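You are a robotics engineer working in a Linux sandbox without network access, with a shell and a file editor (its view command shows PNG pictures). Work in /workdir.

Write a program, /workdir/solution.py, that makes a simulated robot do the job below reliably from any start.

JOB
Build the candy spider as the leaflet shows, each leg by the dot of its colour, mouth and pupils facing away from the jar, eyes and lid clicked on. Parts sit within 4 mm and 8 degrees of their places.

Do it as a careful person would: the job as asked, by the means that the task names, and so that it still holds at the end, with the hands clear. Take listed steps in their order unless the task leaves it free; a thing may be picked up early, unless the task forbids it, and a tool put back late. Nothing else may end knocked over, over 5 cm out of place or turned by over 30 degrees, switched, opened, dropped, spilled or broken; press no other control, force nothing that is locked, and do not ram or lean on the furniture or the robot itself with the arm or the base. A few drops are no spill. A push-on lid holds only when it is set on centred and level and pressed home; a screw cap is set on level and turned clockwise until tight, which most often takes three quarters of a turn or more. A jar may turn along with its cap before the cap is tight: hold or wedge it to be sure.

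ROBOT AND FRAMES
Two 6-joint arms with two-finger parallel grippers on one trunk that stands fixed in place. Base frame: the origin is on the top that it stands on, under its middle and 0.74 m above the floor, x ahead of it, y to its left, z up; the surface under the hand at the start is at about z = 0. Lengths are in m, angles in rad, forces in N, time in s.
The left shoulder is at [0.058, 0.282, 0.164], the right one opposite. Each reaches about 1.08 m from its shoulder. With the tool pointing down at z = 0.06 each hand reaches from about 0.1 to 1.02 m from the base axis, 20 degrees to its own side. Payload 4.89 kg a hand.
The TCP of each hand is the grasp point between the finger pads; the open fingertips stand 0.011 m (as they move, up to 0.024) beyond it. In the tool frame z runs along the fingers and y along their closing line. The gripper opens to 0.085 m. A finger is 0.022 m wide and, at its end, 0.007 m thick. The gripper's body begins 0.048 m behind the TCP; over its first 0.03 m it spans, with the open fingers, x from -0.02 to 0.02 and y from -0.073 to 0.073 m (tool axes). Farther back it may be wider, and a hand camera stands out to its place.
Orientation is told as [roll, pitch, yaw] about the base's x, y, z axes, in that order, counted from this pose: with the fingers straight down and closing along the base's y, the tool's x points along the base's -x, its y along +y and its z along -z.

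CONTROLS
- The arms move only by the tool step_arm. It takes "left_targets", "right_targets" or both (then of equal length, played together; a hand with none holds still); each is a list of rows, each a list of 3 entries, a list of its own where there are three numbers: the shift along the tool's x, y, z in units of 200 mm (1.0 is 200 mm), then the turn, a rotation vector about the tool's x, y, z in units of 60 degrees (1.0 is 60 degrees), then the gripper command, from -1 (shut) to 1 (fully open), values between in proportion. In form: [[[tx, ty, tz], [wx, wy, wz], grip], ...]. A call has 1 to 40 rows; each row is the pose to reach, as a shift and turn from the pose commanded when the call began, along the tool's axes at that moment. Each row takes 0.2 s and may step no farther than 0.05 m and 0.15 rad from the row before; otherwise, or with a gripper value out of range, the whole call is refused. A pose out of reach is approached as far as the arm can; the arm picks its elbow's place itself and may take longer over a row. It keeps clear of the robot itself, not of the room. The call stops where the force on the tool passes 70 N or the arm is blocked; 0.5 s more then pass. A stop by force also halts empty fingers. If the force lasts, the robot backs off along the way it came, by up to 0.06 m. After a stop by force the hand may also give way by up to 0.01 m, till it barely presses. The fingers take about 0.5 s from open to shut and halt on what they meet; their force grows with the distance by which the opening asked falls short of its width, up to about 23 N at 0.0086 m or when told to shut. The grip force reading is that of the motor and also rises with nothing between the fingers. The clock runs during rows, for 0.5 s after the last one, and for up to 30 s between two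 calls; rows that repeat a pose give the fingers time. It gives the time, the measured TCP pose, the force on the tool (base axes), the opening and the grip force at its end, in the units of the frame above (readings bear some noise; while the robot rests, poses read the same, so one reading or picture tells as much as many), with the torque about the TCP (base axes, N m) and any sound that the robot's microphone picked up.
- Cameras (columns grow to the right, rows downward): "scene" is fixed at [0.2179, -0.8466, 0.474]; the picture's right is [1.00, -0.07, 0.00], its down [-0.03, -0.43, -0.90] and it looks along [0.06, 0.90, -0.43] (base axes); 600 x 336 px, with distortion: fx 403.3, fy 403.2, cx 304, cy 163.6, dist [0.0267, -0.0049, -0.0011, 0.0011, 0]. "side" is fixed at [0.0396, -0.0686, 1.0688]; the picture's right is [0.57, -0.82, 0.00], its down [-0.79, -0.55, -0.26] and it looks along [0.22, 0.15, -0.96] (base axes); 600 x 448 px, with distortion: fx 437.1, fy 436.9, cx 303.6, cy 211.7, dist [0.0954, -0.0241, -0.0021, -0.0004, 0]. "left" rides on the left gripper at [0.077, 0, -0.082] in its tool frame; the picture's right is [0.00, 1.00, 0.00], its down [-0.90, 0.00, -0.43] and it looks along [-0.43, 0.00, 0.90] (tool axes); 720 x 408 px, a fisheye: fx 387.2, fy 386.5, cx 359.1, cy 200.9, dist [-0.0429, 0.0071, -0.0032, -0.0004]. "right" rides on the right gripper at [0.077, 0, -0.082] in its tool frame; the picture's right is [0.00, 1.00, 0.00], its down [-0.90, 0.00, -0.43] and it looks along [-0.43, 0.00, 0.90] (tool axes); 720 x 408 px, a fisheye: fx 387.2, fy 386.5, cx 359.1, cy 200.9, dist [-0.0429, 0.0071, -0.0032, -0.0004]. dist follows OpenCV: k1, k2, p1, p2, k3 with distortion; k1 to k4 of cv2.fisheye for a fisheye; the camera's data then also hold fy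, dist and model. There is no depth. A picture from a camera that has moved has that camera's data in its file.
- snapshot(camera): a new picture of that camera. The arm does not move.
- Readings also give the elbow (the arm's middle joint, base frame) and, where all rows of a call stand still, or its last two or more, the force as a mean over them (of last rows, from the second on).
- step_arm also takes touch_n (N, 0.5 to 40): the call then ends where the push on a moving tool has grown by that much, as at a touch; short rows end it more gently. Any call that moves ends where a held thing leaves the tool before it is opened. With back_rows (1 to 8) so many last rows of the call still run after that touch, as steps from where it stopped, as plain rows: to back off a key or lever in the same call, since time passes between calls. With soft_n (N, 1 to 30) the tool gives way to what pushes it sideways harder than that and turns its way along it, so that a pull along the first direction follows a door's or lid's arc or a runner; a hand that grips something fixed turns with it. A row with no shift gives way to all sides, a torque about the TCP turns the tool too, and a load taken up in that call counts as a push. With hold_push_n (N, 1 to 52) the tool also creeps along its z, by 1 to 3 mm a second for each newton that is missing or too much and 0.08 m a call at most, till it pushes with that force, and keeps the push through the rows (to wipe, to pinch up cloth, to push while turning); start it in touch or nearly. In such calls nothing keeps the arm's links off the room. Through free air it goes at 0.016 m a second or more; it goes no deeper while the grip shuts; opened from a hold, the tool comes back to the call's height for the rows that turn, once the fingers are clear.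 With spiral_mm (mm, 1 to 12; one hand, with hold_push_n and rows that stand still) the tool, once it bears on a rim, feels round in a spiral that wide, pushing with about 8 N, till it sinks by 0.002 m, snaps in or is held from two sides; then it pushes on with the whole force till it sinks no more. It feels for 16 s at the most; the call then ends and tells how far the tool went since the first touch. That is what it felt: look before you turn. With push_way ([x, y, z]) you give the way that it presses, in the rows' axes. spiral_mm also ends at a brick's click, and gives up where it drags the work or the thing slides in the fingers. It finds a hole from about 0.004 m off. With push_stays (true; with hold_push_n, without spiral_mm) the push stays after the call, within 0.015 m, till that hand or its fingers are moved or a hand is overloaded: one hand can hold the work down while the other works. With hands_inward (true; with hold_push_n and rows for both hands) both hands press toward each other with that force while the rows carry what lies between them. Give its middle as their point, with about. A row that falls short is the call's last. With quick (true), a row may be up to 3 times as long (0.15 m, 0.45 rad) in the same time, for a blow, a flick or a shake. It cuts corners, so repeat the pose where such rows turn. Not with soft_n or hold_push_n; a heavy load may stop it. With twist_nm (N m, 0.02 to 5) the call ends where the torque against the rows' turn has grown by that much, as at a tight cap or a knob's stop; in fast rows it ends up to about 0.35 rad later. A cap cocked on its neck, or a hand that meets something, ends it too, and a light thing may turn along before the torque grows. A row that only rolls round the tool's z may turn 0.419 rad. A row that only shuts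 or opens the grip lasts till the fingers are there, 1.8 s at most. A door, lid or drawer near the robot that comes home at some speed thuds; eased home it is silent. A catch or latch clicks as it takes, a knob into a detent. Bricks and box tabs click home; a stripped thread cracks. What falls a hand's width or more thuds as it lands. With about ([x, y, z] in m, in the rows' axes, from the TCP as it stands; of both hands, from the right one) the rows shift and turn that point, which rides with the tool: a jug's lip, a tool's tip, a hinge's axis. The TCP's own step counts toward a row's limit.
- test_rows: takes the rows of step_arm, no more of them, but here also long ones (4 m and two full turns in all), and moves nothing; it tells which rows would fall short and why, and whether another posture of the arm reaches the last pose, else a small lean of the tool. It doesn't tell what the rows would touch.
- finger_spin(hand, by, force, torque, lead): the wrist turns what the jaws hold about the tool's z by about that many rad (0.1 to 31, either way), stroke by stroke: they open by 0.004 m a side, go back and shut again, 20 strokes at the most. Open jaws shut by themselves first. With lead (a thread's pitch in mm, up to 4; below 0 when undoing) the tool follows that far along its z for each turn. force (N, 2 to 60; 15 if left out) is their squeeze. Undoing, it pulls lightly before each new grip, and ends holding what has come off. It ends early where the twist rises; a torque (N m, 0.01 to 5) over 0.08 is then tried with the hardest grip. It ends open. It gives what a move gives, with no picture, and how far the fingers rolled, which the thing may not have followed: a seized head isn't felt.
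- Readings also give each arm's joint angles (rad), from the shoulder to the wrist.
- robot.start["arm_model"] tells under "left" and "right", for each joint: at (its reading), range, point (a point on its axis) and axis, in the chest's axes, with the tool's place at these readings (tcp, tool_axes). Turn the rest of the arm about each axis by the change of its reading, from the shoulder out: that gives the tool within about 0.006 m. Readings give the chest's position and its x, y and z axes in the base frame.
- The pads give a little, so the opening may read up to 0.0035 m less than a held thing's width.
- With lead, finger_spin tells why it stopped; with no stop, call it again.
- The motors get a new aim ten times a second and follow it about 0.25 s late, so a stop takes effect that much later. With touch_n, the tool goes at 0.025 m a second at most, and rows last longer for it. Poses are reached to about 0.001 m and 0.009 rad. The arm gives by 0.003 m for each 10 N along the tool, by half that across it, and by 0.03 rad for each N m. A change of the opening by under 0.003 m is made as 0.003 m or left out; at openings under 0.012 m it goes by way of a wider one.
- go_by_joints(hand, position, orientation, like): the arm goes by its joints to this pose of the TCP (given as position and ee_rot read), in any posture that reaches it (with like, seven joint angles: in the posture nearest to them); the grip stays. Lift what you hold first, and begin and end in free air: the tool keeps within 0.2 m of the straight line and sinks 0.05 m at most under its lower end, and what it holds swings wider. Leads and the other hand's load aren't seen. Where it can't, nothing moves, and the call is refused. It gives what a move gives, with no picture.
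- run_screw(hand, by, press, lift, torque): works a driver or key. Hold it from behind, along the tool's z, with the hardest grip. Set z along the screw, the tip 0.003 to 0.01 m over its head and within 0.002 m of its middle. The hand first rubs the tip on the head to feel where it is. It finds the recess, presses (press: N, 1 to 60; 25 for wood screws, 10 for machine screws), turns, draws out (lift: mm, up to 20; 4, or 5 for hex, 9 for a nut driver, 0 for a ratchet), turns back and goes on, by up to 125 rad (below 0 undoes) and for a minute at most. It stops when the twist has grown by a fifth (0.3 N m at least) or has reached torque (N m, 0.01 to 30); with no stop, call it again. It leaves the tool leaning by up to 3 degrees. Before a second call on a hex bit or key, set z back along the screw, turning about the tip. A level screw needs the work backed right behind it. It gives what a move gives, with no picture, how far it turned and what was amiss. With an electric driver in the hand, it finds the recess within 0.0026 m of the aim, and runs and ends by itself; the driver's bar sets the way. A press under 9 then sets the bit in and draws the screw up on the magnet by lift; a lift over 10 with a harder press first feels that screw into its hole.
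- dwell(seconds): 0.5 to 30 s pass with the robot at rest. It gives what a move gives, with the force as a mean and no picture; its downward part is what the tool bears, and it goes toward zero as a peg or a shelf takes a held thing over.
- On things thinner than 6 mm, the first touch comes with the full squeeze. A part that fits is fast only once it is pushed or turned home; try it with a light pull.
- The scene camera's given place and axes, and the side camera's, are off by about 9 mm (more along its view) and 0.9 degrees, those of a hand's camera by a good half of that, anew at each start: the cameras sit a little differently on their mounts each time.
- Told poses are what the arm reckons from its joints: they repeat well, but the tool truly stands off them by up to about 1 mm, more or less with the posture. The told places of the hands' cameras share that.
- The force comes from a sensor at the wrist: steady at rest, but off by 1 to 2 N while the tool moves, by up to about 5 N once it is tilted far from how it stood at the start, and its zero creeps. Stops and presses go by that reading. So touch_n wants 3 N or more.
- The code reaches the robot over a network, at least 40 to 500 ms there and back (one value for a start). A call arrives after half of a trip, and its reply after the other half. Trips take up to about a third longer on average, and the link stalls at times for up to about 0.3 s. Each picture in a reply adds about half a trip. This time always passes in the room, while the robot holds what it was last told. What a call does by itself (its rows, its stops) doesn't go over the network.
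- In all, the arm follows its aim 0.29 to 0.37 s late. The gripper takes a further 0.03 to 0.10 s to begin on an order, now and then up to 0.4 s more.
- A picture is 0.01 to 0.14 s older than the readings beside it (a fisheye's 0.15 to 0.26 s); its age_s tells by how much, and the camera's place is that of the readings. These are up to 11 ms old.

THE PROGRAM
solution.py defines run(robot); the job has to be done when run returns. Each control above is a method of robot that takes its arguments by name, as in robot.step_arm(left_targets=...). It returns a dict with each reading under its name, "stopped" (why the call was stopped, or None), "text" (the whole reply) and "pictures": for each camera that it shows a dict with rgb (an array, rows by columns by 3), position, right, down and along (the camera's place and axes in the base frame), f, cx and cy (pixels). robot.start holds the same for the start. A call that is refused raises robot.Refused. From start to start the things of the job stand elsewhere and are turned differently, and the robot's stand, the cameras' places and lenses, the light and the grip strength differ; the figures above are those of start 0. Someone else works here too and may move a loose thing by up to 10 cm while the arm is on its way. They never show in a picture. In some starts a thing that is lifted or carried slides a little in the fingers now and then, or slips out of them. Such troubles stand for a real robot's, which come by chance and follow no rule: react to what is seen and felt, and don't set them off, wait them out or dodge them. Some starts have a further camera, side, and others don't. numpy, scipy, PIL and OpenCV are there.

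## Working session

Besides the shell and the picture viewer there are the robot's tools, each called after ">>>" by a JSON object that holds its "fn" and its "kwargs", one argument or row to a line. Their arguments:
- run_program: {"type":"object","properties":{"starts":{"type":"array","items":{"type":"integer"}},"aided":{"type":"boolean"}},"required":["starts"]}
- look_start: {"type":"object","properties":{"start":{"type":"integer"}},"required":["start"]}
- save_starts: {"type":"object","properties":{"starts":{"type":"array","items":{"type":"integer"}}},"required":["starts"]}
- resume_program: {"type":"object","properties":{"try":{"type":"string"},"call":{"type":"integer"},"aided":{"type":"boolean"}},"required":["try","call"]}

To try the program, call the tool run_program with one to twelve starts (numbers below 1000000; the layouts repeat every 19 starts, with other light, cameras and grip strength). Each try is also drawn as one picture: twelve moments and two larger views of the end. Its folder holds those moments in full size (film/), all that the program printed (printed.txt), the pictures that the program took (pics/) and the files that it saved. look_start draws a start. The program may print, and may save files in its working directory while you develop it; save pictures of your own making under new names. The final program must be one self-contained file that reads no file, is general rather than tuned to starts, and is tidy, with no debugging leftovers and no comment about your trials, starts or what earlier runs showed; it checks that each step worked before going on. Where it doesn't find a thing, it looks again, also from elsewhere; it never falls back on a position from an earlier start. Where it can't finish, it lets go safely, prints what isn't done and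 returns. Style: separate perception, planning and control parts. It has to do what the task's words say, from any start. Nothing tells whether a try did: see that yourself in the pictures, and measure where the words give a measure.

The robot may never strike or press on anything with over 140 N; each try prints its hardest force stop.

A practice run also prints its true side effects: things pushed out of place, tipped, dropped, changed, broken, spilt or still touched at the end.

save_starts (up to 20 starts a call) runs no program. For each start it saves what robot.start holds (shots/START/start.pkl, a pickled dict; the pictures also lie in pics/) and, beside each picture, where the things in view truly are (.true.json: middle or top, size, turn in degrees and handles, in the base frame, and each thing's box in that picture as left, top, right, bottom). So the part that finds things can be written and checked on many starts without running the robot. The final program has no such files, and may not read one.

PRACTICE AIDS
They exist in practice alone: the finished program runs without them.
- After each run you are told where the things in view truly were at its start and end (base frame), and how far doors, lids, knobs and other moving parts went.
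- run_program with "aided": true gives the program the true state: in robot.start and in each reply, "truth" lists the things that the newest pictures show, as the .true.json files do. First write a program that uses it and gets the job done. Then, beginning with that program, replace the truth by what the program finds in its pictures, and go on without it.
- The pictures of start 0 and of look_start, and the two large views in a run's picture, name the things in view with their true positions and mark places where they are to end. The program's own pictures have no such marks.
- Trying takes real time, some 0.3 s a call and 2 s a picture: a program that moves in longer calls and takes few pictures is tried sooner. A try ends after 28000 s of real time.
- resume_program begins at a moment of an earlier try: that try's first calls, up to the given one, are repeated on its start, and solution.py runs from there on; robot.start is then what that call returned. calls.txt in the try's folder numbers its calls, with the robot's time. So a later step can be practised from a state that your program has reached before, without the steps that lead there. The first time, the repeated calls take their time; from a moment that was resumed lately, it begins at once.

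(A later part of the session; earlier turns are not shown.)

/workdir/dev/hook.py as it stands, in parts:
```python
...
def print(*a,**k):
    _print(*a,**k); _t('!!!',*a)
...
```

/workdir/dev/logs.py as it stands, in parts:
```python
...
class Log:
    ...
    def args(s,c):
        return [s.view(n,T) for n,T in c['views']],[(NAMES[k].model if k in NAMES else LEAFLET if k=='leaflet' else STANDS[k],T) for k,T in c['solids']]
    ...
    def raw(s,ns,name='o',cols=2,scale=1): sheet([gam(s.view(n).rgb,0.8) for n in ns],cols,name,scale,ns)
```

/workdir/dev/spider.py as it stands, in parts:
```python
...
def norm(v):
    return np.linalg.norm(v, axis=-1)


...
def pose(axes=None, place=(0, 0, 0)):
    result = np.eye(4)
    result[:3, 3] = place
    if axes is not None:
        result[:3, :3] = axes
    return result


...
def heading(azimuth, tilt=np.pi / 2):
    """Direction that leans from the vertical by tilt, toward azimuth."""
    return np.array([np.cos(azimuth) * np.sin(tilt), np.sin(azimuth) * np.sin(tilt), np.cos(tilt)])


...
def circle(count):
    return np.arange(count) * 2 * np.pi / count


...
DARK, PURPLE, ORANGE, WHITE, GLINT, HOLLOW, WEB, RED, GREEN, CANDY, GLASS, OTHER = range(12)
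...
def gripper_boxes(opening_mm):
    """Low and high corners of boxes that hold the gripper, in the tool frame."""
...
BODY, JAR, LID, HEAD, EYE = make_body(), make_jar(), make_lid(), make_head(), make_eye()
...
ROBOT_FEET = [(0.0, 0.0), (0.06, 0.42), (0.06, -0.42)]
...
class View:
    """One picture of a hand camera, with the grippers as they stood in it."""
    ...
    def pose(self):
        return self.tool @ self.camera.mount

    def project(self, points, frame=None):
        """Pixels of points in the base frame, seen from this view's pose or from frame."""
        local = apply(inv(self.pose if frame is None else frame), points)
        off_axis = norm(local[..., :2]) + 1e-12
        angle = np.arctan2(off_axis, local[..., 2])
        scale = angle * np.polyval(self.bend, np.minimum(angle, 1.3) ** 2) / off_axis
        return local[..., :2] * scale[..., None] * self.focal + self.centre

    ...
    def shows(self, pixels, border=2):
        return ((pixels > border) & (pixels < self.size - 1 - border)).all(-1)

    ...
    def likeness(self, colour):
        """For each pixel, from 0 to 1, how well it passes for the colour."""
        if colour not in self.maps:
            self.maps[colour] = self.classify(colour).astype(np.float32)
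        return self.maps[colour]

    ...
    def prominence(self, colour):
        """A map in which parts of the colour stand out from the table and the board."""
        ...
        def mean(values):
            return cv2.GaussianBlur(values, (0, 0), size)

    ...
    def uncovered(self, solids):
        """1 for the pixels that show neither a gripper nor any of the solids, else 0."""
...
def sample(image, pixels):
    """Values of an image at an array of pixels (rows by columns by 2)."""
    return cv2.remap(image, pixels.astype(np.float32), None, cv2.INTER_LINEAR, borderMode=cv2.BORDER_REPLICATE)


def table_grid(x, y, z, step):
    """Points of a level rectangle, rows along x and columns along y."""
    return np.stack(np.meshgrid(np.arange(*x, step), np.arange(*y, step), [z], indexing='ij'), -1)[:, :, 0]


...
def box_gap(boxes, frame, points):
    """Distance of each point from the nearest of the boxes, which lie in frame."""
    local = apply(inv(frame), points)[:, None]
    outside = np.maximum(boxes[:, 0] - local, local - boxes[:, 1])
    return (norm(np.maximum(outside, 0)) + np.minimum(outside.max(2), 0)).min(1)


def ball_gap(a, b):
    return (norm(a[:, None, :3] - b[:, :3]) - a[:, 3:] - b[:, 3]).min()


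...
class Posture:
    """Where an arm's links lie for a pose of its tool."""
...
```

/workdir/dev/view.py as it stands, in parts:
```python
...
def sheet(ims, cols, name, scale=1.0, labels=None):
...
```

```bash
cd /workdir && sed -n 35,81p runs/022_start30/trace.txt | cut -c1-170; ./py - <<'EOF'
from logs import *
L=Log('022_start30')
for n,e in L.pics.items():
    if n<135:
        j=[t for t in (e['truth'] or []) if t['name']=='globe jar']
        if j: print(n,e['side'],j[0]['centre'],j[0]['tilt'],j[0]['yaw'],j[0].get('box'))
L=Log('022_start6')
for n,e in L.pics.items():
    j=[t for t in (e['truth'] or []) if t['name']=='spider body']
    if j: print(n,e['side'],j[0]['centre'],j[0]['yaw'])
EOF
```

```text
== jar (call 51, 74s)
    #52 l n25 t114 [0.3603 0.4702 0.3292] F [-0.2 -0.3 -0.1] w 0.085   
    #53 r n11 t117 [ 0.3407 -0.5289  0.0951] F [-0.6  1.1  1.6] w 0.085   
    #55 r n27 t124 [ 0.3619 -0.5443  0.0858] F [-1.3  2.1 -2.3] w 0.085   
    #57 r n18 t129 [ 0.3098 -0.5958  0.0996] F [-0.8  1.9 -2.3] w 0.085   
  locate jar [54, 56, 58] at [ 0.3132 -0.5756  0.0265] tilt 92 s0.21 m0.14 ERR [-7.8 42.4 -2.5] tilt 92.4/90 1.5s
    #59 r n19 t135 [ 0.3601 -0.47    0.3298] F [ 0.   0.8 -0.3] w 0.085   
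    #60 l n8 t137 [0.455  0.4189 0.3197] F [-2.  -0.7  0.5] w 0.085   
    #62 l n13 t141 [0.4338 0.1385 0.3201] F [-1.6 -0.5  0.5] w 0.085   
    #64 l n12 t145 [0.1744 0.0995 0.3205] F [-1.2 -0.6  0. ] w 0.085   
    #66 l n15 t149 [0.2639 0.4194 0.32  ] F [-1.6 -1.7  0.5] w 0.085   
    #68 l n7 t151 [0.3606 0.4705 0.3301] F [-0.6 -0.4  0.2] w 0.085   
    #69 r n8 t154 [ 0.4592 -0.4162  0.3203] F [-0.3  0.8 -0.7] w 0.085   
    #71 r n13 t157 [ 0.4393 -0.1369  0.3198] F [ 0.   0.6 -0.7] w 0.085   
    #73 r n12 t161 [ 0.1792 -0.0962  0.3201] F [-0.3  0.9 -0.1] w 0.085   
    #75 r n15 t165 [ 0.2689 -0.4162  0.3201] F [-0.4  1.4 -1. ] w 0.085   
    #77 r n7 t167 [ 0.3606 -0.4703  0.3304] F [ 0.   0.1 -0.1] w 0.085   
    #78 l n14 t171 [0.5128 0.5509 0.2794] F [ 0.1 -1.5  0.7] w 0.085   
    #80 l n11 t174 [0.493  0.3117 0.2801] F [ 0.2 -0.6  0.3] w 0.085   
    #82 l n8 t177 [0.3337 0.3107 0.2801] F [ 0.8 -1.1  0.4] w 0.085   
    #84 l n13 t181 [0.3133 0.0308 0.2801] F [ 0.3 -1.   0.6] w 0.085   
    #86 l n11 t184 [0.1734 0.2308 0.2807] F [ 0.5 -1.4  0.8] w 0.085   
    #88 l n40 t193 [0.3164 0.5483 0.275 ] F [ 0.4 -1.6  0.4] w 0.085   
    #89 l n4 t194 [0.3124 0.5717 0.28  ] F [ 0.4 -1.6  0.4] w 0.085   
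    #91 l n14 t198 [0.3606 0.4695 0.3304] F [-0.3  0.3 -0.2] w 0.085   
    #92 r n14 t202 [ 0.5173 -0.5553  0.2797] F [-0.6  1.7 -1.6] w 0.085   
    #94 r n11 t205 [ 0.498  -0.3146  0.2795] F [ 0.3  1.1 -2. ] w 0.085   
    #96 r n8 t208 [ 0.3376 -0.3152  0.2802] F [ 0.2  1.8 -2. ] w 0.085   
    #98 r n13 t212 [ 0.3172 -0.0349  0.2794] F [-0.5  0.6 -2.2] w 0.085   
    #100 r n11 t215 [ 0.1775 -0.2352  0.2799] F [ 0.1  1.6 -2. ] w 0.085   
    #102 r n40 t224 [ 0.3215 -0.5519  0.2754] F [ 0.1  1.4 -1.8] w 0.085   
    #103 r n4 t226 [ 0.318  -0.5753  0.2806] F [-0.4  0.8 -2.2] w 0.085   
    #105 r n14 t230 [ 0.3598 -0.4699  0.3297] F [ 0.   0.4 -0.2] w 0.085   
    #106 l n13 t233 [0.3915 0.5278 0.2397] F [-2.2  0.3 -0.2] w 0.085   
    #108 l n11 t236 [0.5116 0.3276 0.2401] F [-2.1  1.1 -0.5] w 0.085   
    #110 l n14 t240 [0.4319 0.0278 0.2407] F [-2.   0.7 -0.5] w 0.085   
    #112 l n11 t244 [ 0.192  -0.0115  0.2405] F [-1.6  0.5 -0.4] w 0.085   
    #114 l n12 t247 [0.2311 0.2475 0.2397] F [-2.2  0.1 -0.3] w 0.085   
    #116 l n13 t250 [0.2511 0.5284 0.2396] F [-1.9  0.2 -0.3] w 0.085   
    #118 l n16 t255 [0.3603 0.47   0.3299] F [-0.6  0.4 -0.2] w 0.085   
    #119 r n13 t258 [ 0.3907 -0.5223  0.2401] F [-0.2  0.8  1.2] w 0.085   
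    #121 r n11 t261 [ 0.5102 -0.3223  0.2399] F [ 0.  -0.3  0.9] w 0.085   
    #123 r n14 t265 [ 0.4305 -0.0224  0.2399] F [-1.1 -0.1  0.6] w 0.085   
    #125 r n11 t268 [0.1909 0.0177 0.2401] F [0.1 0.7 0.2] w 0.085   
    #127 r n12 t272 [ 0.2304 -0.2419  0.2397] F [-0.8  0.8  0.7] w 0.085   
    #129 r n13 t276 [ 0.2499 -0.5222  0.2407] F [-0.5  0.3  0.9] w 0.085   
!!! jar: no jar is to be found
3 left [0.308, -0.557, 0.03] 73 33.0 None
5 left [0.308, -0.557, 0.03] 73 33.0 None
7 left [0.308, -0.557, 0.03] 73 33.0 None
9 left [0.308, -0.557, 0.03] 73 33.0 None
12 right [0.308, -0.557, 0.03] 73 33.0 None
14 right [0.308, -0.557, 0.03] 73 33.0 None
16 right [0.308, -0.557, 0.03] 73 33.0 None
18 right [0.308, -0.557, 0.03] 73 33.0 None
20 right [0.308, -0.557, 0.03] 73 33.0 None
22 right [0.308, -0.557, 0.03] 73 33.0 None
24 right [0.308, -0.557, 0.03] 73 33.0 None
26 right [0.308, -0.557, 0.03] 73 33.0 None
28 right [0.308, -0.557, 0.03] 73 33.0 None
30 right [0.308, -0.557, 0.03] 73 33.0 None
33 right [0.308, -0.557, 0.03] 73 33.0 None
35 right [0.308, -0.557, 0.03] 73 33.0 None
38 left [0.308, -0.557, 0.03] 73 33.0 None
40 left [0.308, -0.557, 0.03] 73 33.0 None
42 left [0.308, -0.557, 0.03] 73 33.0 None
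44 left [0.308, -0.557, 0.03] 73 33.0 None
46 left [0.308, -0.557, 0.03] 73 33.0 None
49 left [0.308, -0.557, 0.03] 73 33.0 None
51 left [0.308, -0.557, 0.03] 73 33.0 None
54 right [0.321, -0.618, 0.029] 90 -161.0 None
56 right [0.321, -0.618, 0.029] 90 -161.0 None
58 right [0.321, -0.618, 0.029] 90 -161.0 None
61 left [0.321, -0.618, 0.029] 90 -161.0 None
63 left [0.321, -0.618, 0.029] 90 -161.0 None
65 left [0.321, -0.618, 0.029] 90 -161.0 None
67 left [0.321, -0.618, 0.029] 90 -161.0 None
70 right [0.321, -0.618, 0.029] 90 -161.0 None
72 right [0.321, -0.618, 0.029] 90 -161.0 None
74 right [0.321, -0.618, 0.029] 90 -161.0 None
76 right [0.321, -0.618, 0.029] 90 -161.0 None
79 left [0.321, -0.618, 0.029] 90 -161.0 None
81 left [0.321, -0.618, 0.029] 90 -161.0 None
83 left [0.321, -0.618, 0.029] 90 -161.0 None
85 left [0.321, -0.618, 0.029] 90 -161.0 None
87 left [0.321, -0.618, 0.029] 90 -161.0 None
90 left [0.321, -0.618, 0.029] 90 -161.0 None
93 right [0.321, -0.618, 0.029] 90 -161.0 None
95 right [0.321, -0.618, 0.029] 90 -161.0 None
97 right [0.321, -0.618, 0.029] 90 -161.0 None
99 right [0.321, -0.618, 0.029] 90 -161.0 None
101 right [0.321, -0.618, 0.029] 90 -161.0 None
104 right [0.321, -0.618, 0.029] 90 -161.0 None
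107 left [0.321, -0.618, 0.029] 90 -161.0 None
109 left [0.321, -0.618, 0.029] 90 -161.0 None
111 left [0.321, -0.618, 0.029] 90 -161.0 None
113 left [0.321, -0.618, 0.029] 90 -161.0 None
115 left [0.321, -0.618, 0.029] 90 -161.0 None
117 left [0.321, -0.618, 0.029] 90 -161.0 None
120 right [0.321, -0.618, 0.029] 90 -161.0 None
122 right [0.321, -0.618, 0.029] 90 -161.0 None
124 right [0.321, -0.618, 0.029] 90 -161.0 None
126 right [0.321, -0.618, 0.029] 90 -161.0 None
128 right [0.321, -0.618, 0.029] 90 -161.0 None
130 right [0.321, -0.618, 0.029] 90 -161.0 None
133 right [0.321, -0.618, 0.029] 90 -161.0 None
3 left [0.368, -0.01, 0.017] -90.0
5 left [0.368, -0.01, 0.017] -90.0
7 left [0.368, -0.01, 0.017] -90.0
9 left [0.368, -0.01, 0.017] -90.0
12 right [0.368, -0.01, 0.017] -90.0
14 right [0.368, -0.01, 0.017] -90.0
16 right [0.368, -0.01, 0.017] -90.0
18 right [0.368, -0.01, 0.017] -90.0
20 right [0.368, -0.01, 0.017] -90.0
22 right [0.368, -0.01, 0.017] -90.0
24 right [0.409, -0.092, 0.017] -84.0
26 right [0.409, -0.092, 0.017] -84.0
28 right [0.409, -0.092, 0.017] -84.0
30 right [0.409, -0.092, 0.017] -84.0
33 right [0.409, -0.092, 0.017] -84.0
35 right [0.409, -0.092, 0.017] -84.0
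```

```bash
cd /workdir && ./py - <<'EOF'
from logs import *
L=Log('022_start30'); L.raw([18,54,56,58,104,130],cols=2,scale=1)
EOF
```

```text
(no output)
```

View /workdir/v/o.png

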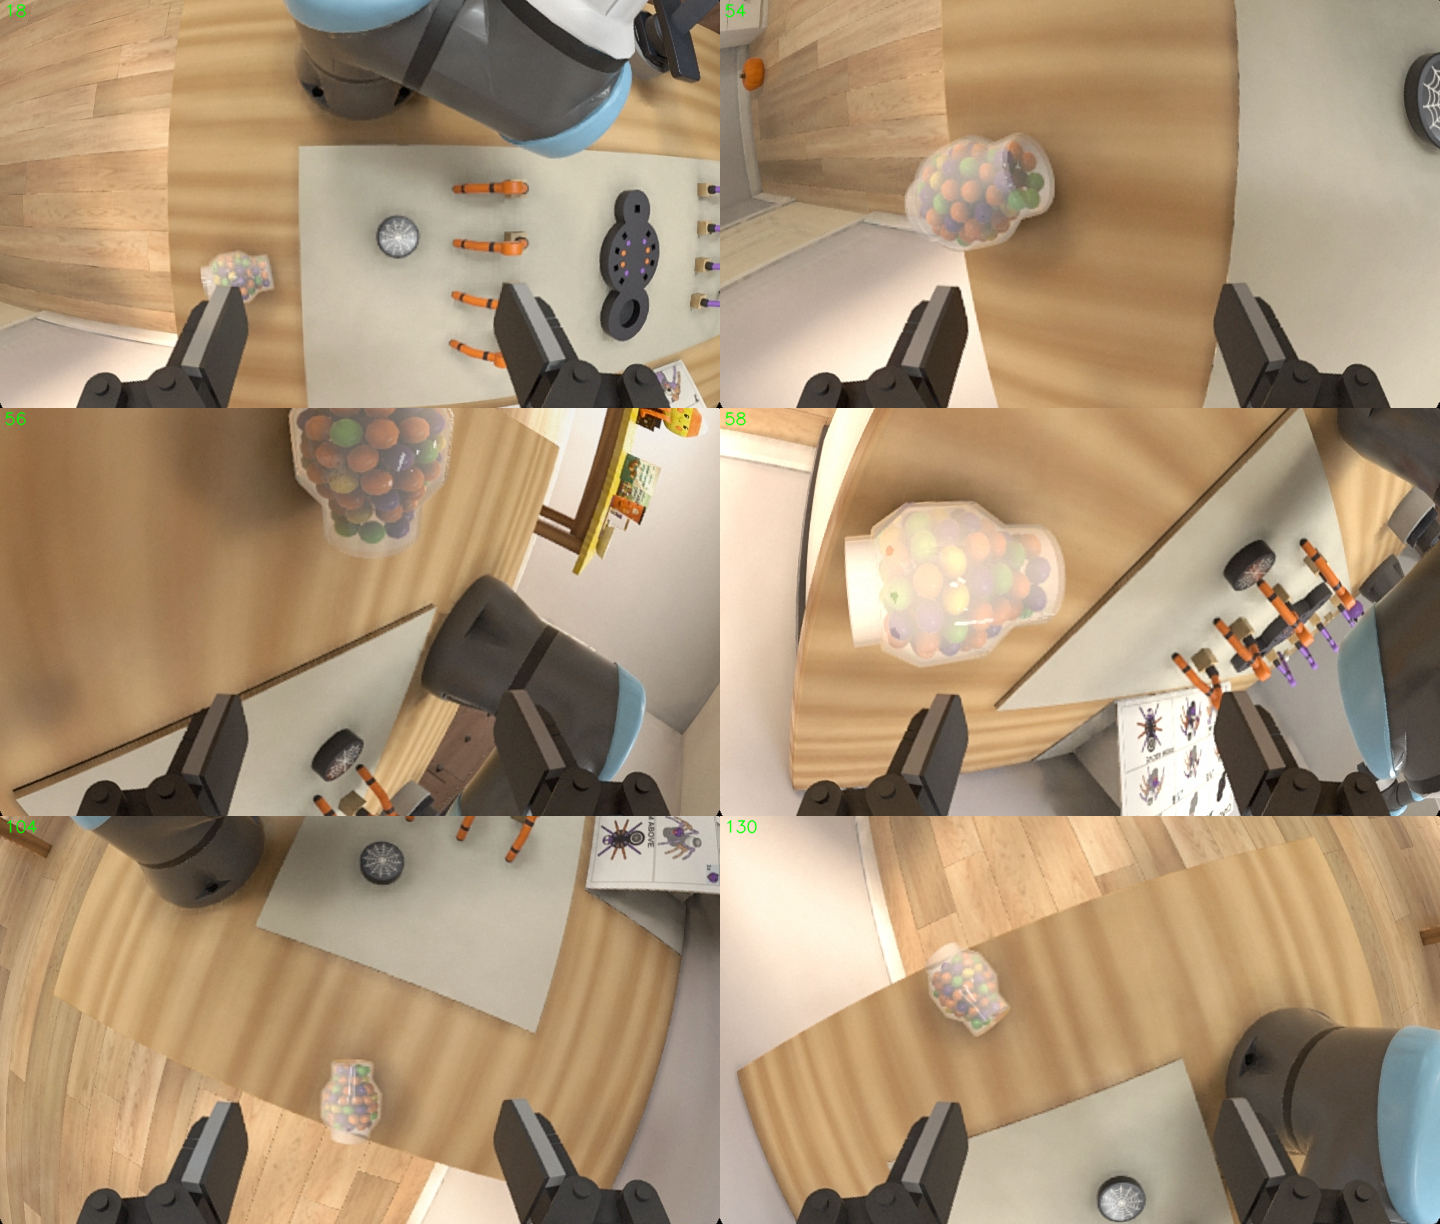

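```bash
cd /workdir && ls runs | tr '\n' ' '; cat > dev/t_cue.py <<'EOF'
from logs import *
import spider
def peaks(cue,views,solids,prom):
    old=View.prominence; View.prominence=prom
    try:
        grid = table_grid((0.0, 0.7), (-0.66, 0.64), cue.height, cue.radius / 4)
        total, weight = np.zeros((2,) + grid.shape[:2])
        for view in views:
            pixels, distance = view.project(grid), norm(grid - view.pose[:3, 3])
            image = cv2.GaussianBlur(view.prominence(cue.colour), (0, 0), 1.5)
            size = (cue.radius * view.focal[0] / distance)[..., None]
            inner, outer = (np.sort([sample(image, pixels + size * scale * heading(azimuth)[:2]) for azimuth in circle(10)], 0) for scale in (0.55, 1.5))
            seen = view.shows(pixels) * (sample(cv2.blur(view.uncovered(solids), (15, 15)), pixels) * 0.35 / distance) ** 4
            total += seen * (inner[3:7].mean(0) - outer[-3]); weight += seen
        score = cv2.GaussianBlur(total / (weight + 0.15), (0, 0), 1)
        for foot in ROBOT_FEET: score[norm(grid[..., :2] - foot) < 0.085] = 0
        p = (score == cv2.dilate(score, np.ones((9, 9), np.uint8))) & (score > 0.02)
        o=np.argsort(-score[p]); return grid[p][o],score[p][o]
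    finally: View.prominence=old
green=lambda v,c: np.minimum(6 * cv2.GaussianBlur(v.likeness(GREEN), (0, 0), 5), 1)
candy=lambda v,c: v.likeness(CANDY)
both=lambda v,c: (green(v,c)+candy(v,c))/2
cases=[(r.split('/')[-1],[3,5,7,9,12,14,16,18]) for r in sorted(glob.glob('/workdir/runs/022_*')+glob.glob('/workdir/runs/019_*')+glob.glob('/workdir/runs/018_*'))]
cases+=[('022_start30',n) for n in ([54,56,58],[61,63,65,67,70,72,74,76],[79,81,83,85,87,90,93,95,97,99,101,104],[107,109,111,113,115,117,120,122,124,126,128,130])]
for r,ns in cases:
    L=Log(r); ns=ns if ns[0]>10 else list(L.pics)[:8]; V=[L.view(n) for n in ns]
    j=[t for v in V for t in (v.truth or []) if t['name']=='globe jar']
    if not j: continue
    c=np.array(j[-1]['centre']); S=[]
    cs=[e for e in L.calls if e['fn']=='locate' and e['kind']=='jar']
    if cs: S=L.args(cs[0])[1]
    out=[]
    for f in (green,candy,both):
        P,s=peaks(JAR.cue,V,S,f); d=norm((P-c)[:,:2]); k=np.where(d<0.03)[0]; o=np.where(d>0.05)[0]
        out.append((f'#{k[0]} {s[k[0]]:.2f} d{d[k[0]]*1000:.0f}' if len(k) else 'none')+(f' false {s[o[0]]:.2f}' if len(o) else ''))
    print(r,ns[0],' | '.join(out),flush=True)
EOF
./py dev/t_cue.py
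```

```text
002_start11 003_start0 004_start1 005_start1 006_start1 007_start1 008_start1 009_start1 010_start2 011_start2 012_start11 012_start14 012_start4 013_start0 013_start12 013_start13 013_start15 013_start16 013_start3 013_start5 013_start8 013_start9 014_start1 014_start3 015_start1 015_start3 016_start1 017_start1 018_start1 018_start2 018_start3 019_start11 019_start14 019_start15 019_start4 019_start8 020_start4 021_start14 022_start10 022_start17 022_start18 022_start30 022_start32 022_start35 022_start6 022_start7 018_start1 3 #0 0.41 d7 | #0 0.66 d5 false 0.41 | #0 0.52 d7 false 0.21
018_start2 3 #0 0.62 d4 | #0 0.75 d4 false 0.33 | #0 0.64 d4 false 0.16
018_start3 3 #0 0.63 d9 | #0 0.73 d4 false 0.45 | #0 0.67 d4 false 0.22
019_start11 3 #0 0.40 d7 | #0 0.73 d7 false 0.39 | #0 0.56 d7 false 0.19
019_start14 3 #0 0.59 d3 | #0 0.50 d3 false 0.42 | #0 0.54 d3 false 0.21
019_start15 3 #0 0.53 d4 | #0 0.61 d3 false 0.53 | #0 0.56 d4 false 0.27
019_start4 3 #0 0.62 d5 false 0.03 | #0 0.76 d6 false 0.22 | #0 0.66 d5 false 0.11
019_start8 3 #0 0.59 d3 | #0 0.77 d6 false 0.26 | #0 0.68 d3 false 0.13
022_start10 3 #0 0.62 d6 | #0 0.76 d1 false 0.10 | #0 0.66 d1 false 0.05
022_start17 3 #0 0.55 d7 | #0 0.67 d1 false 0.31 | #0 0.59 d1 false 0.15
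022_start18 3 #0 0.62 d4 | #0 0.54 d3 false 0.39 | #0 0.57 d4 false 0.19
022_start30 3 #0 0.29 d6 | #0 0.77 d12 false 0.37 | #0 0.53 d6 false 0.19
022_start32 3 #0 0.44 d11 | #0 0.72 d7 false 0.53 | #0 0.55 d12 false 0.26
022_start35 3 #0 0.52 d4 | #0 0.66 d4 false 0.43 | #0 0.56 d4 false 0.21Traceback (most recent call last):
  File "/workdir/dev/t_cue.py", line 34, in <module>
    P,s=peaks(JAR.cue,V,S,f); d=norm((P-c)[:,:2]); k=np.where(d<0.03)[0]; o=np.where(d>0.05)[0]
        ~~~~~^^^^^^^^^^^^^^^
  File "/workdir/dev/t_cue.py", line 10, in peaks
    image = cv2.GaussianBlur(view.prominence(cue.colour), (0, 0), 1.5)
                             ~~~~~~~~~~~~~~~^^^^^^^^^^^^
  File "/workdir/dev/t_cue.py", line 20, in <lambda>
    green=lambda v,c: np.minimum(6 * cv2.GaussianBlur(v.likeness(GREEN), (0, 0), 5), 1)
                                                      ~~~~~~~~~~^^^^^^^
  File "/workdir/dev/spider.py", line 496, in likeness
    self.maps[colour] = self.classify(colour).astype(np.float32)
                        ~~~~~~~~~~~~~^^^^^^^^
  File "/workdir/dev/spider.py", line 500, in classify
    red, green, blue = np.log(self.image + 0.06).transpose(2, 0, 1)
                              ^^^^^^^^^^
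    val = self.func(instance)
  File "/workdir/dev/spider.py", line 490, in image
    image = cv2.GaussianBlur(self.rgb.astype(np.float32), (0, 0), 0.7) / self.camera.balance
            ~~~~~~~~~~~~~~~~~~~~~~~~~~~~~~~~~~~~~~~~~~~~~~~~~~~~~~~~~~~^~~~~~~~~~~~~~~~~~~~~
TypeError: unsupported operand type(s) for /: 'float' and 'NoneType'
```

```bash
cd /workdir && sed -i "s/^for r,ns in cases:/for r,ns in cases[-4:]:/" dev/t_cue.py && ./py dev/t_cue.py; sed -n 107,158p runs/022_start30/trace.txt | cut -c1-170; sed -n 354,373p runs/022_start30/trace.txt | cut -c1-200
```

```text
022_start30 54 none | #0 0.60 d11 false 0.17 | #0 0.30 d11 false 0.09
022_start30 61 none | #0 0.76 d12 false 0.39 | #0 0.40 d12 false 0.19
022_start30 79 #0 0.06 d12 | #0 0.84 d6 false 0.49 | #0 0.45 d6 false 0.25
022_start30 107 #0 0.05 d13 | #0 0.87 d3 false 0.31 | #0 0.45 d3 false 0.16
== orange leg at -107 degrees (call 150, 206s)
  choose orange leg of 1: right cl [0. 1. 0.] po [ 0.  0. -1.] at [0.028 0.    0.058] open 0.036 goal [ 0.293 -0.097  0.028] tilt 0 0.0s
    #151 l n31 t322 [0.3661 0.4104 0.3151] F [-0.2 -0.3  0.3] w 0.085   
    #152 l n6 t324 [0.3601 0.4698 0.3298] F [-0.1 -0.3  0. ] w 0.085   
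    #153 r n8 t326 [ 0.2736 -0.2734  0.1287] F [0.9 1.1 0. ] w 0.0203   
    #154 r n2 t327 [ 0.2736 -0.2733  0.1287] F [0.7 1.2 0.1] w 0.0363   
  confirm orange leg [155] d [-0.4 -0.1  0.3] s0.70 ERR [-0.3  0.3  0.3] yaw -0.0 tilt 0.1/0
    #156 r n11 t330 [ 0.2738 -0.2734  0.0836] F [-0.2  0.3  0.1] w 0.0363 {'touch_n': 5}  
    #157 r n2 t332 [ 0.2738 -0.2734  0.0837] F [-0.1  0.3  0.4] w 0.0121   
    #158 r n5 t334 [ 0.2734 -0.2734  0.1096] F [ 0.2  0.3 -0.4] w 0.0121   
    #159 r n12 t337 [ 0.2849 -0.1243  0.1083] F [0.5 0.6 0.2] w 0.0121   
    #160 l n32 t346 [ 0.3808 -0.0335  0.2078] F [-2.1 -0.6  0.6] w 0.085   
    #161 l n5 t347 [ 0.3852 -0.1294  0.1847] F [-2.5 -0.7  0.3] w 0.085   
  register d [-0.2  0.1] r -0.17 s0.90 others [ 0.7 -0.3] ERR [-0.6 -0.4  0.6] yaw -0.0 tilt 0.2/0
  refit orange leg [163, 164] d [0.1 0.2 0.4] r [-0.1  0.1  0.1] s0.58 ERR [ 0.  -0.3  0.4] yaw 0.1 tilt 0.6/1
  misfit orange leg 5.0mm 0.5deg tip [0.6 0.1 5. ] rot [-0.4  0.   0.2]
    #165 r n2 t350 [ 0.2855 -0.1241  0.1039] F [0.4 0.3 0.2] w 0.0121   
    #166 r n11 t351 [ 0.2853 -0.1238  0.0968] F [-0.9  0.6  0.1] w 0.0121 {'touch_n': 6.0} stopped in row 6 (right hand): the force on the tool changed by as much as was 
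  lower short 11.9 1.6s
  register d [-0.2  0.1] r 0.05 s0.89 others [ 0.5 -0.3] ERR [-0.8 -0.3  0.6] yaw 0.0 tilt 0.3/0
  refit orange leg [167, 168] d [0.1 0.1 0.4] r [-0.  0.  0.] s0.58 ERR [ 0.2  0.3 -0.3] yaw 0.2 tilt 0.5/1
  misfit orange leg 11.4mm 0.5deg tip [ 0.1  0.2 11.3] rot [-0.4 -0.1  0.2]
    #169 r n2 t353 [ 0.2852 -0.124   0.1039] F [ 0.3  1.1 -0.6] w 0.0121   
  register d [ 0.  -0.1] r 0.01 s0.90 others [ 0.6 -0.4] ERR [-0.8 -0.3  0.6] yaw 0.0 tilt 0.3/0
  refit orange leg [170, 171] d [0.1 0.2 0.4] r [-0.1  0.1  0. ] s0.57 ERR [-0.5  0.1  0.8] yaw 0.2 tilt 0.4/1
  misfit orange leg 1.9mm 0.3deg tip [1.5 0.7 0.5] rot [-0.1  0.1  0.2]
    #172 r n2 t355 [ 0.2849 -0.123   0.1037] F [ 0.   0.4 -0.6] w 0.0121   
    #173 r n11 t357 [ 0.2853 -0.1221  0.0991] F [ 0.2  0.4 -0.3] w 0.0121 {'touch_n': 6.0} stopped in row 5 (right hand): the force on the tool changed by as much as was 
  lower short 14.3 1.2s
  register d [0.2 0.2] r -0.02 s0.89 others [ 0.7 -0.2] ERR [-0.6 -0.2  0.6] yaw -0.0 tilt 0.3/0
  refit orange leg [174, 175] d [0.1 0.1 0.4] r [-0.1  0.1  0. ] s0.58 ERR [ 0.7  0.1 -0. ] yaw 0.2 tilt 0.5/1
  misfit orange leg 13.7mm 0.3deg tip [-1.8  0.3 13.7] rot [0.  0.2 0.2]
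    #176 r n2 t359 [ 0.285  -0.1223  0.1029] F [ 0.4  0.9 -0.3] w 0.0121   
  register d [-0.1 -0.3] r 0.03 s0.89 others [ 0.6 -0.5] ERR [-0.7 -0.4  0.6] yaw 0.0 tilt 0.3/0
  refit orange leg [177, 178] d [0.1 0.2 0.3] r [-0.1  0.1  0.1] s0.56 ERR [ 0.4 -0.2 -0.2] yaw 0.3 tilt 0.4/1
  misfit orange leg 3.1mm 0.3deg tip [-3.1  0.  -0.5] rot [-0.1  0.1  0.2]
    #179 r n2 t361 [ 0.2847 -0.1249  0.103 ] F [ 0.3  0.9 -0.3] w 0.0121   
  register d [0.1 0.3] r -0.04 s0.89 others [ 0.7 -0.2] ERR [-0.6 -0.1  0.6] yaw -0.0 tilt 0.3/0
  refit orange leg [180, 181] d [0.1 0.2 0.4] r [-0.1  0.1  0. ] s0.58 ERR [0.  0.3 0.9] yaw 0.2 tilt 0.5/1
  misfit orange leg 0.8mm 0.3deg tip [-0.4  0.4 -0.4] rot [-0.1  0.1  0.3]
    #182 r n2 t363 [ 0.2847 -0.1249  0.103 ] F [0.3 0.6 0. ] w 0.0121   
    #183 r n11 t366 [ 0.2842 -0.1245  0.0853] F [0.4 2.4 0.6] w 0.0121 {'touch_n': 6.0}  
  lower short 0.5 2.9s
  register d [-0.1 -0.2] r 0.01 s0.89 others [ 0.6 -0.4] ERR [-0.7 -0.3  0.6] yaw -0.0 tilt 0.3/0
  refit orange leg [184, 185] d [0.2 0.1 0.3] r [0.  0.1 0. ] s0.57 ERR [-0.5 -0.3  0.1] yaw 0.2 tilt 0.6/1
  misfit orange leg 0.8mm 0.4deg tip [ 0.5 -0.  -0.1] rot [0.1 0.3 0.2]
    #186 r n2 t368 [ 0.2845 -0.1257  0.085 ] F [0.4 0.5 0.2] w 0.0203   
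    #187 r n5 t370 [ 0.2839 -0.1257  0.1303] F [ 0.2  0.3 -1.4] w 0.0203   
  register d [ 0.1 -0. ] r 0.01 s0.89 others [ 0.7 -0.4] ERR [-0.6 -0.3  0.6] yaw 0.0 tilt 0.3/0
  refit orange leg [188, 189] d [ 0.2  0.2 -1.5] r [-0.  -0.1  0.2] s0.69 ERR [-0.   0.2  0.8] yaw 0.3 tilt 0.3/0
  misfit orange leg 1.5mm 0.3deg tip [ 0.2  0.1 -1.6] rot [-0.  -0.1  0.2]
== orange leg at 73 degrees (call 189, 259s)
== left eye (call 352, 524s)
    #353 r n19 t769 [ 0.3604 -0.4699  0.3295] F [ 0.5  1.3 -1. ] w 0.085   
    #354 l n30 t776 [0.3177 0.3031 0.1305] F [-1.   1.5 -0.7] w 0.0562   
    #355 l n6 t778 [0.3198 0.3165 0.073 ] F [-0.6  1.9 -0.2] w 0.0562   
    #356 l n2 t780 [0.3197 0.3166 0.073 ] F [-0.7  1.9 -0.2] w 0.085   
    #358 l n24 t786 [0.324  0.3454 0.0681] F [-1.2 -1.1  0.5] w 0.085   
    #360 l n35 t794 [0.3339 0.3444 0.1004] F [ 1.  -1.   0.5] w 0.085   
    #361 l n13 t797 [0.3364 0.344  0.0678] F [ 1.7 -0.7  0.9] w 0.085   
    #363 l n40 t807 [0.3305 0.3224 0.1002] F [-1.6  0.2 -0.3] w 0.085   
    #364 l n13 t810 [0.3288 0.3167 0.0722] F [-2.7  0.9  0.1] w 0.085   
  locate eye [357, 359, 362, 365] at [0.3253 0.3248 0.0172] tilt 0 s0.64 m0.79 ERR [ 0.3 -0.2  0.2] yaw -1.6 tilt 0.1/0 0.7s
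  choose eye of 1: left cl [-0.87 -0.5   0.  ] po [ 0.  0. -1.] at [0.    0.    0.028] open 0.046 goal [ 0.237 -0.073  0.073] tilt 0 0.1s
    #366 l n33 t819 [0.3271 0.3213 0.1003] F [-0.9 -0.1  0. ] w 0.085   
    #367 l n22 t824 [0.3252 0.3243 0.0796] F [0.1 0.4 0.5] w 0.085   
    #368 l n2 t825 [0.3251 0.3243 0.0796] F [0.  0.4 0.6] w 0.046   
  confirm eye [369] d [-0.   0.4  0.2] s0.63 ERR [0.3 0.1 0.5] yaw -1.5 tilt 0.1/0
    #370 l n11 t829 [0.3258 0.3246 0.0379] F [0.2 0.3 1.6] w 0.046 {'touch_n': 5} stopped in row 11 (left hand): the force on the tool changed by as much as was a 
    #371 l n5 t830 [0.3255 0.3248 0.0828] F [-0.2  0.3  0. ] w 0.046   
!!! left eye: the fingers met something on their way to the eye
== left eye (call 371, 554s)
```

```bash
cd /workdir && awk '/^== right eye/{f=1} f' runs/022_start10/trace.txt | cut -c1-190 | head -90; awk '/^== lid/{f=1} f' runs/022_start18/trace.txt | head -14 | cut -c1-420
```

```text
== right eye (call 369, 557s)
    #370 l n23 t837 [0.4574 0.3156 0.0651] F [-1.1  1.2  0.3] w 0.0   
    #371 l n2 t839 [0.4573 0.3156 0.0651] F [-1.3  0.7  0.2] w 0.0851   
    #373 l n25 t845 [0.4763 0.3232 0.0552] F [ 0.5 -0.1 -0.1] w 0.0851   
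    #375 l n31 t852 [0.4303 0.3125 0.0683] F [-0.2  1.2 -0.2] w 0.0851   
    #377 l n31 t860 [0.4436 0.3068 0.1003] F [-0.4  0.3  0.3] w 0.0851   
    #378 l n6 t862 [0.4435 0.3065 0.0648] F [-0.6  0.3  0.3] w 0.0851   
  locate eye [372, 374, 376, 379] at [0.438  0.3328 0.0171] tilt 0 s0.67 m1.02 ERR [-0.  -0.2  0.1] yaw 1.0 tilt 0.0/0 0.8s
  choose eye of 1: left cl [1. 0. 0.] po [ 0.  0. -1.] at [0.    0.    0.028] open 0.046 goal [ 0.237 -0.047  0.072] tilt 0 0.1s
    #380 l n27 t869 [0.4388 0.3294 0.0771] F [-0.2  0.1  0. ] w 0.0851   
    #381 l n6 t871 [0.4382 0.3327 0.0801] F [-0.1  0.1 -0.7] w 0.0851   
    #382 l n2 t872 [0.4381 0.3327 0.0801] F [-0.3 -0.2 -0.5] w 0.0465   
  confirm eye [383] d [0.5 0.2 0.1] s0.61 ERR [ 0.4 -0.   0.2] yaw 1.0 tilt 0.0/0
    #384 l n11 t876 [0.4381 0.3326 0.0353] F [-0.3  0.2  0. ] w 0.0465 {'touch_n': 5}  
    #385 l n2 t877 [0.4386 0.3327 0.0342] F [ 0.1 -0.2  0. ] w 0.0221   
    #386 l n4 t878 [0.4382 0.3327 0.0548] F [-0.1 -0.2 -0.4] w 0.0221   
    #387 l n28 t885 [ 0.2368 -0.0474  0.1162] F [ 0.1  0.1 -0.2] w 0.0221   
    #388 r n36 t894 [0.3288 0.0321 0.1776] F [ 0.2  1.5 -0.5] w 0.0851   
  register d [-0.1  0.1] r 0.18 s0.65 others [0.2 0.1] ERR [-0.5  0.2  0.3] yaw 0.2 tilt 0.1/0
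  refit head [390, 391] d [-0.1  0.4 -0.7] r [0.  0.1 0.2] s0.68 ERR [ 0.  -0.5  0.4] yaw 0.3 tilt 0.1/0
  refit eye [390, 391] d [ 0.  -0.1 -0.1] r [ 0. -0.  0.] s0.66 ERR [-0.3 -0.2 -0.4] yaw 1.3 tilt 0.4/1
  misfit eye 3.6mm 0.4deg tip [ 0.2 -0.4  3.5] rot [ 0.4 -0.  -0. ]
    #392 l n2 t896 [ 0.2369 -0.0473  0.1118] F [ 0.1  0.  -0.1] w 0.0221   
    #393 l n7 t898 [ 0.2369 -0.0474  0.1015] F [-0.1 -0.2  1.1] w 0.0221 {'touch_n': 7.0}  
  lower short 1.3 1.6s
  register d [ 0.1 -0.2] r -0.08 s0.67 others [0.2 0.2] ERR [-0.5 -0.   0.3] yaw 0.1 tilt 0.1/0
  refit head [394, 395] d [-0.2  0.4 -1. ] r [-0.1 -0.1  0.1] s0.63 ERR [ 0.2 -0.5  0. ] yaw 0.1 tilt 0.1/0
  refit eye [394, 395] d [ 0.  -0.5 -0.1] r [ 0. -0.  0.] s0.65 ERR [-0.2 -0.1 -0.2] yaw 1.3 tilt 0.4/1
  misfit eye 1.4mm 0.4deg tip [ 0.4 -0.6  1.1] rot [0.4 0.2 0.2]
    #396 l n2 t900 [ 0.2371 -0.0482  0.1006] F [0.1 0.  0. ] w 0.0308   
    #397 l n5 t901 [ 0.237  -0.0476  0.1457] F [ 0.  -0.1 -0.4] w 0.0308   
    #398 r n30 t910 [ 0.2759 -0.1205  0.167 ] F [ 3.8  0.  -0.3] w 0.0851   
    #400 r n32 t920 [0.3052 0.0256 0.1438] F [0.2 2.1 0.6] w 0.0851   
    #402 r n40 t931 [ 0.4799 -0.1499  0.1991] F [0.  0.4 0.3] w 0.0851   
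    #403 r n14 t934 [ 0.3088 -0.0421  0.1761] F [ 0.9  0.7 -0.2] w 0.0851   
  register d [0.1 0.3] r -0.21 s0.80 others [0.2 0.7] [0.6 0.6] ERR [-0.4  0.2  0.3] yaw -0.1 tilt 0.1/0
  refit head [399, 401, 404] d [-0.3  0.3 -1.7] r [-0.2 -0.   0. ] s0.66 ERR [ 0.4  0.2 -0.6] yaw -0.1 tilt 0.1/0
  locate eye [399, 401, 404] at [ 0.2368 -0.0469  0.0843] tilt 31 s0.65 m0.65 ERR [-0.2  0.1  0.3] yaw 9.5 tilt 31.2/0 0.5s
  misfit eye 2.3mm 31.6deg tip [-3.6  3.5  3.9] rot [21.3 23.   4. ]
!!! right eye: the part doesn't sit in its place
== right eye (call 404, 624s)
    #405 r n40 t949 [ 0.3428 -0.0286  0.1588] F [ 1.   1.9 -0.3] w 0.0851   
    #406 r n4 t951 [ 0.3377 -0.0316  0.1411] F [ 1.5  2.4 -0.2] w 0.0851   
    #408 r n33 t960 [ 0.2681 -0.1405  0.1486] F [4.4 0.2 0.2] w 0.0851   
    #410 r n35 t969 [0.3055 0.0263 0.1437] F [ 0.1  2.1 -0.8] w 0.0851   
    #412 r n7 t972 [ 0.3335 -0.0181  0.1434] F [0.5 2.8 0. ] w 0.0851   
  locate eye [407, 409, 411, 413] at [ 0.2374 -0.0473  0.0842] tilt 106 s0.68 m0.89 ERR [ 0.4 -0.3  0.2] yaw 75.5 tilt 106.4/0 0.6s
  locate eye [407, 409, 411, 413] at [ 0.2854 -0.1173  0.0103] tilt 130 s0.23 m0.42 ERR [ 48.4 -44.3 -72.7] yaw -94.3 tilt 130.4/0 0.4s
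  locate eye [407, 409, 411, 413] at [ 0.2246 -0.0352  0.021 ] tilt 138 s0.28 m0.32 ERR [-12.4  11.8 -63. ] yaw 168.3 tilt 138.1/0 0.4s
  choose eye of 1: None 0.0s
  handover None | None 0.0s
  choose eye of 60: None 6.1s
  choose eye of 39: None 20.8s
  choose eye of 39: None 21.9s
!!! right eye: there is no way to take the eye
== right eye (call 413, 701s)
    #414 l n28 t1008 [0.3601 0.4698 0.3306] F [-0.1  0.2 -0.2] w 0.0308   
    #415 r n24 t1014 [ 0.2537 -0.0736  0.1197] F [1.1 1.6 0. ] w 0.0851   
    #417 r n20 t1020 [ 0.2469 -0.0525  0.1305] F [-0.9 -1.   0.3] w 0.0851   
    #419 r n26 t1026 [ 0.2557 -0.0321  0.1255] F [ 1.1  0.5 -0.2] w 0.0851   
    #421 r n40 t1036 [ 0.2335 -0.0469  0.1597] F [-1.3  0.3  0. ] w 0.0851   
    #422 r n6 t1038 [ 0.2322 -0.0475  0.1314] F [-1.2  0.2  0.6] w 0.0851   
  locate eye [416, 418, 420, 423] at [ 0.2368 -0.0471  0.0845] tilt 0 s0.71 m1.11 ERR [-0.2 -0.1  0.5] yaw 1.4 tilt 0.0/0 0.8s
  locate eye [416, 418, 420, 423] at [0.2959 0.0392 0.017 ] tilt 0 s0.24 m0.28 ERR [ 58.9  86.2 -67. ] yaw -109.8 tilt 0.0/0 0.4s
  locate eye [416, 418, 420, 423] at [ 0.3109 -0.1392  0.0186] tilt 171 s0.36 m0.40 ERR [ 73.9 -66.2 -64.4] yaw 114.9 tilt 171.3/0 0.4s
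  choose eye of 1: right cl [0.97 0.26 0.  ] po [ 0.  0. -1.] at [0.    0.    0.028] open 0.046 goal [ 0.238 -0.047  0.071] tilt 0 0.1s
    #424 r n35 t1048 [ 0.2365 -0.0469  0.1604] F [-0.4  0.1  0.4] w 0.0851   
    #425 r n5 t1049 [ 0.2368 -0.0472  0.1471] F [-0.5  0.3  0.5] w 0.0851   
    #426 r n2 t1051 [ 0.2368 -0.0472  0.1471] F [-0.8  0.4  0.7] w 0.0465   
  confirm eye [427] d [-0.1 -0.6  0.1] s0.54 ERR [-0.3 -0.7  0.6] yaw 1.4 tilt 0.0/0
    #428 r n11 t1054 [ 0.2369 -0.0469  0.1019] F [-0.2  0.8 -0.6] w 0.0465 {'touch_n': 5}  
    #429 r n2 t1055 [ 0.2369 -0.0469  0.1022] F [ 0.  -0.1  0.4] w 0.0212   
    #430 r n4 t1056 [ 0.2368 -0.047   0.1215] F [-0.1 -0.2 -0.3] w 0.0212   
    #431 r n2 t1058 [ 0.2381 -0.0473  0.1161] F [ 0.1 -0.5 -0.4] w 0.0212   
    #432 l n21 t1063 [0.3098 0.0252 0.1159] F [2.1 0.  0.3] w 0.0308   
    #433 l n2 t1064 [0.31   0.0252 0.1158] F [2.1 0.2 0.4] w 0.0851   
  register d [-0.3 -0.4] r 0.12 s0.76 others [0.2 0.3] ERR [-0.6 -0.2  0.3] yaw -0.0 tilt 0.2/0
  refit head [435, 436] d [-0.1  0.5 -0.6] r [ 0.3 -0.1  0. ] s0.65 ERR [-0.1 -0.6  0.5] yaw -0.0 tilt 0.5/0
  refit eye [435, 436] d [ 0.1  0.1 -0.1] r [ 0. -0.  0.] s0.60 ERR [-0.3 -0.3  0.5] yaw 0.9 tilt 0.4/1
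  misfit eye 3.5mm 0.6deg tip [-0.6 -0.4  3.4] rot [-0.6 -0.1 -0.1]
    #437 r n2 t1066 [ 0.2373 -0.0475  0.1129] F [-0.6  0.2  0.5] w 0.0212   
    #438 r n8 t1068 [ 0.2373 -0.0473  0.102 ] F [-0.9  0.2  5.3] w 0.0212 {'touch_n': 7.0}  
  lower short 1.8 2.0s
  register d [0.1 0.2] r -0.02 s0.79 others [0.3 0.4] ERR [-0.5  0.   0.3] yaw -0.0 tilt 0.3/0
  refit head [439, 440] d [-0.1  0.3 -1.7] r [ 0.  -0.1 -0. ] s0.60 ERR [ 0.1 -0.1 -0.5] yaw -0.1 tilt 0.4/0
  refit eye [439, 440] d [ 0.1  0.1 -0.3] r [0. 0. 0.] s0.65 ERR [0.1 0.7 0.2] yaw 0.9 tilt 0.4/1
  misfit eye 2.1mm 0.6deg tip [0.3 0.  2.1] rot [-0.6  0.  -0. ]
    #441 r n2 t1071 [ 0.2374 -0.0473  0.102 ] F [-0.3  0.4  0.9] w 0.0292   
    #442 r n5 t1073 [ 0.2374 -0.0482  0.1449] F [ 0.1  0.  -0.2] w 0.0292   
    #443 l n21 t1078 [0.3593 0.4699 0.33  ] F [ 0.3  0.1 -0.5] w 0.0851   
== lid (call 80, 131s)
    #81 l n29 t182 [0.3606 0.4701 0.3296] F [ 0.6 -0.6  0. ] w 0.0851   
    #82 r n20 t187 [ 0.3397 -0.2583  0.0784] F [-1.2 -0.6  0.5] w 0.0655   
    #83 r n2 t188 [ 0.3397 -0.2583  0.0784] F [-0.9 -0.7  0.4] w 0.0851   
    #85 r n25 t194 [ 0.3358 -0.3038  0.0727] F [0.3 0.1 0.2] w 0.0851   
    #87 r n32 t203 [ 0.3197 -0.4133  0.1554] F [ 0.6 -1.   0.1] w 0.0851   
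    #88 r n18 t207 [ 0.314  -0.3486  0.0816] F [ 1.1 -0.9  0.8] w 0.0851   
  locate lid [84, 86, 89] at [ 0.3199 -0.2719  0.0135] tilt 0 s0.90 m1.62 ERR [-0.1  0.1 -0.5] tilt 0.1/0 0.5s
  choose lid of 12: right cl [-0.87  0.5   0.  ] po [ 0.  0. -1.] at [0.    0.    0.024] open 0.070 goal [0.432 0.04  0.079] tilt 0 0.1s
    #90 r n22 t209 [ 0.3142 -0.3485  0.0871] F [ 1.3 -0.8  0.5] w 0.0851   ["right hand out of reach, approached as far as the arm can: row 1 (row 1: the arm would meet the robot's body; short by 0.013 m and 0.0 rad)"]
!!! lid: the right hand fell short of its aim
== lid (call 90, 151s)
    #91 r n11 t210 [ 0.3142 -0.3485  0.0871] F [ 0.8 -0.5  0.4] w 0.0851   ["right hand out of reach, approached as far as the arm can: row 1 (row 1: the arm would meet the robot's body; short by 0.013 m and 0.0 rad)"]
    #92 r n38 t212 [ 0.3142 -0.3485  0.0871] F [ 0.9 -0.9  0.3] w 0.0851   ["right hand out of reach, approached as far as the arm can: row 1 (row 1: the arm would meet the robot's body; short by 0.013 m and 0.0 rad)"]
```

```bash
cd /workdir && awk '/^== lid/{f=1} f' runs/022_start18/trace.txt | sed -n 12,26p | cut -c1-330; grep -c "out of reach" runs/02[0-2]*/trace.txt runs/019*/trace.txt; ./py - <<'EOF'
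from logs import *
L=Log('022_start18')
e=L.pics[89]; T=e['tool']; print(T.round(3)); P=Posture('right',T); root,mid,wr=P.balls
boxes=gripper_boxes(85)
print('box-root',(box_gap(boxes,T,root[:,:3])-root[:,3]).min(),'wrist-root',ball_gap(wr,root),'box-mid',(box_gap(boxes,T,mid[:,:3])-mid[:,3]).min(),'span',norm(P.span),P.roll, 'mid-root',ball_gap(mid[-12:],root))
L2=Log('022_start30'); 
sheet([gam(L.view(89).rgb,.8),gam(L2.view(369).rgb,.8),gam(L2.view(357).rgb,.8),gam(L2.view(365).rgb,.8)],2,'o',1,[89,369,357,365])
EOF
```

```text
== lid (call 90, 151s)
    #91 r n11 t210 [ 0.3142 -0.3485  0.0871] F [ 0.8 -0.5  0.4] w 0.0851   ["right hand out of reach, approached as far as the arm can: row 1 (row 1: the arm would meet the robot's body; short by 0.013 m and 0.0 rad)"]
    #92 r n38 t212 [ 0.3142 -0.3485  0.0871] F [ 0.9 -0.9  0.3] w 0.0851   ["right hand out of reach, approached as far as the arm can: row 1 (row 1: the arm would meet the robot's body; short by 0.013 m and 0.0 rad)"]
    #93 r n40 t221 [ 0.3794 -0.15    0.2   ] F [ 0.1 -1.   0.4] w 0.0851   
    #94 r n19 t226 [ 0.3148 -0.2632  0.0818] F [-0.2 -1.   1.2] w 0.0851   
    #96 r n40 t235 [ 0.35   -0.2871  0.1   ] F [ 0.5 -0.5  0.1] w 0.0851   
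    #97 r n5 t237 [ 0.3512 -0.2881  0.0722] F [ 0.8 -0.2 -0.1] w 0.0851   
    #99 r n23 t243 [ 0.3224 -0.2331  0.0704] F [-0.3 -0.4 -0.2] w 0.0851   
  locate lid [95, 98, 100] at [ 0.3199 -0.2718  0.0135] tilt 0 s0.31 m0.09 ERR [-0.1  0.2 -0.5] tilt 0.0/0 0.6s
  locate lid [95, 98, 100] at [ 0.2756 -0.3359  0.0135] tilt 0 s0.56 m0.86 ERR [-0.4  0.1 -0.5] tilt 0.1/0 0.4s
  locate lid [95, 98, 100] at [ 0.3199 -0.2718  0.0135] tilt 0 s0.31 m0.09 ERR [-0.1  0.2 -0.5] tilt 0.0/0 0.4s
    #101 r n27 t251 [ 0.3218 -0.3338  0.0647] F [-0.7 -0.7  0.1] w 0.0851   
    #103 r n36 t260 [ 0.2951 -0.3651  0.0726] F [ 0.7 -1.1  0.5] w 0.0851   
    #105 r n40 t270 [ 0.3796 -0.1499  0.2995] F [ 0.1 -1.5  0.3] w 0.0851   
    #106 r n16 t274 [ 0.2322 -0.2718  0.0807] F [-0.4 -0.9  0.5] w 0.0851   
runs/020_start4/trace.txt:0
runs/021_start14/trace.txt:0
runs/022_start10/trace.txt:0
runs/022_start17/trace.txt:0
runs/022_start18/trace.txt:3
runs/022_start30/trace.txt:0
runs/022_start32/trace.txt:0
runs/022_start35/trace.txt:0
runs/022_start6/trace.txt:0
runs/022_start7/trace.txt:0
runs/019_start11/trace.txt:0
runs/019_start14/trace.txt:2
runs/019_start15/trace.txt:0
runs/019_start4/trace.txt:0
runs/019_start8/trace.txt:0
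[[-0.977 -0.201  0.067  0.314]
 [-0.084  0.657  0.749 -0.349]
 [-0.195  0.726 -0.659  0.082]
 [ 0.     0.     0.     1.   ]]
box-root 0.024178839018492965 wrist-root 0.06920587349438606 box-mid 0.06307161762433178 span 0.20740708823229004 1.334536452698611 mid-root 0.09132375059573077
```

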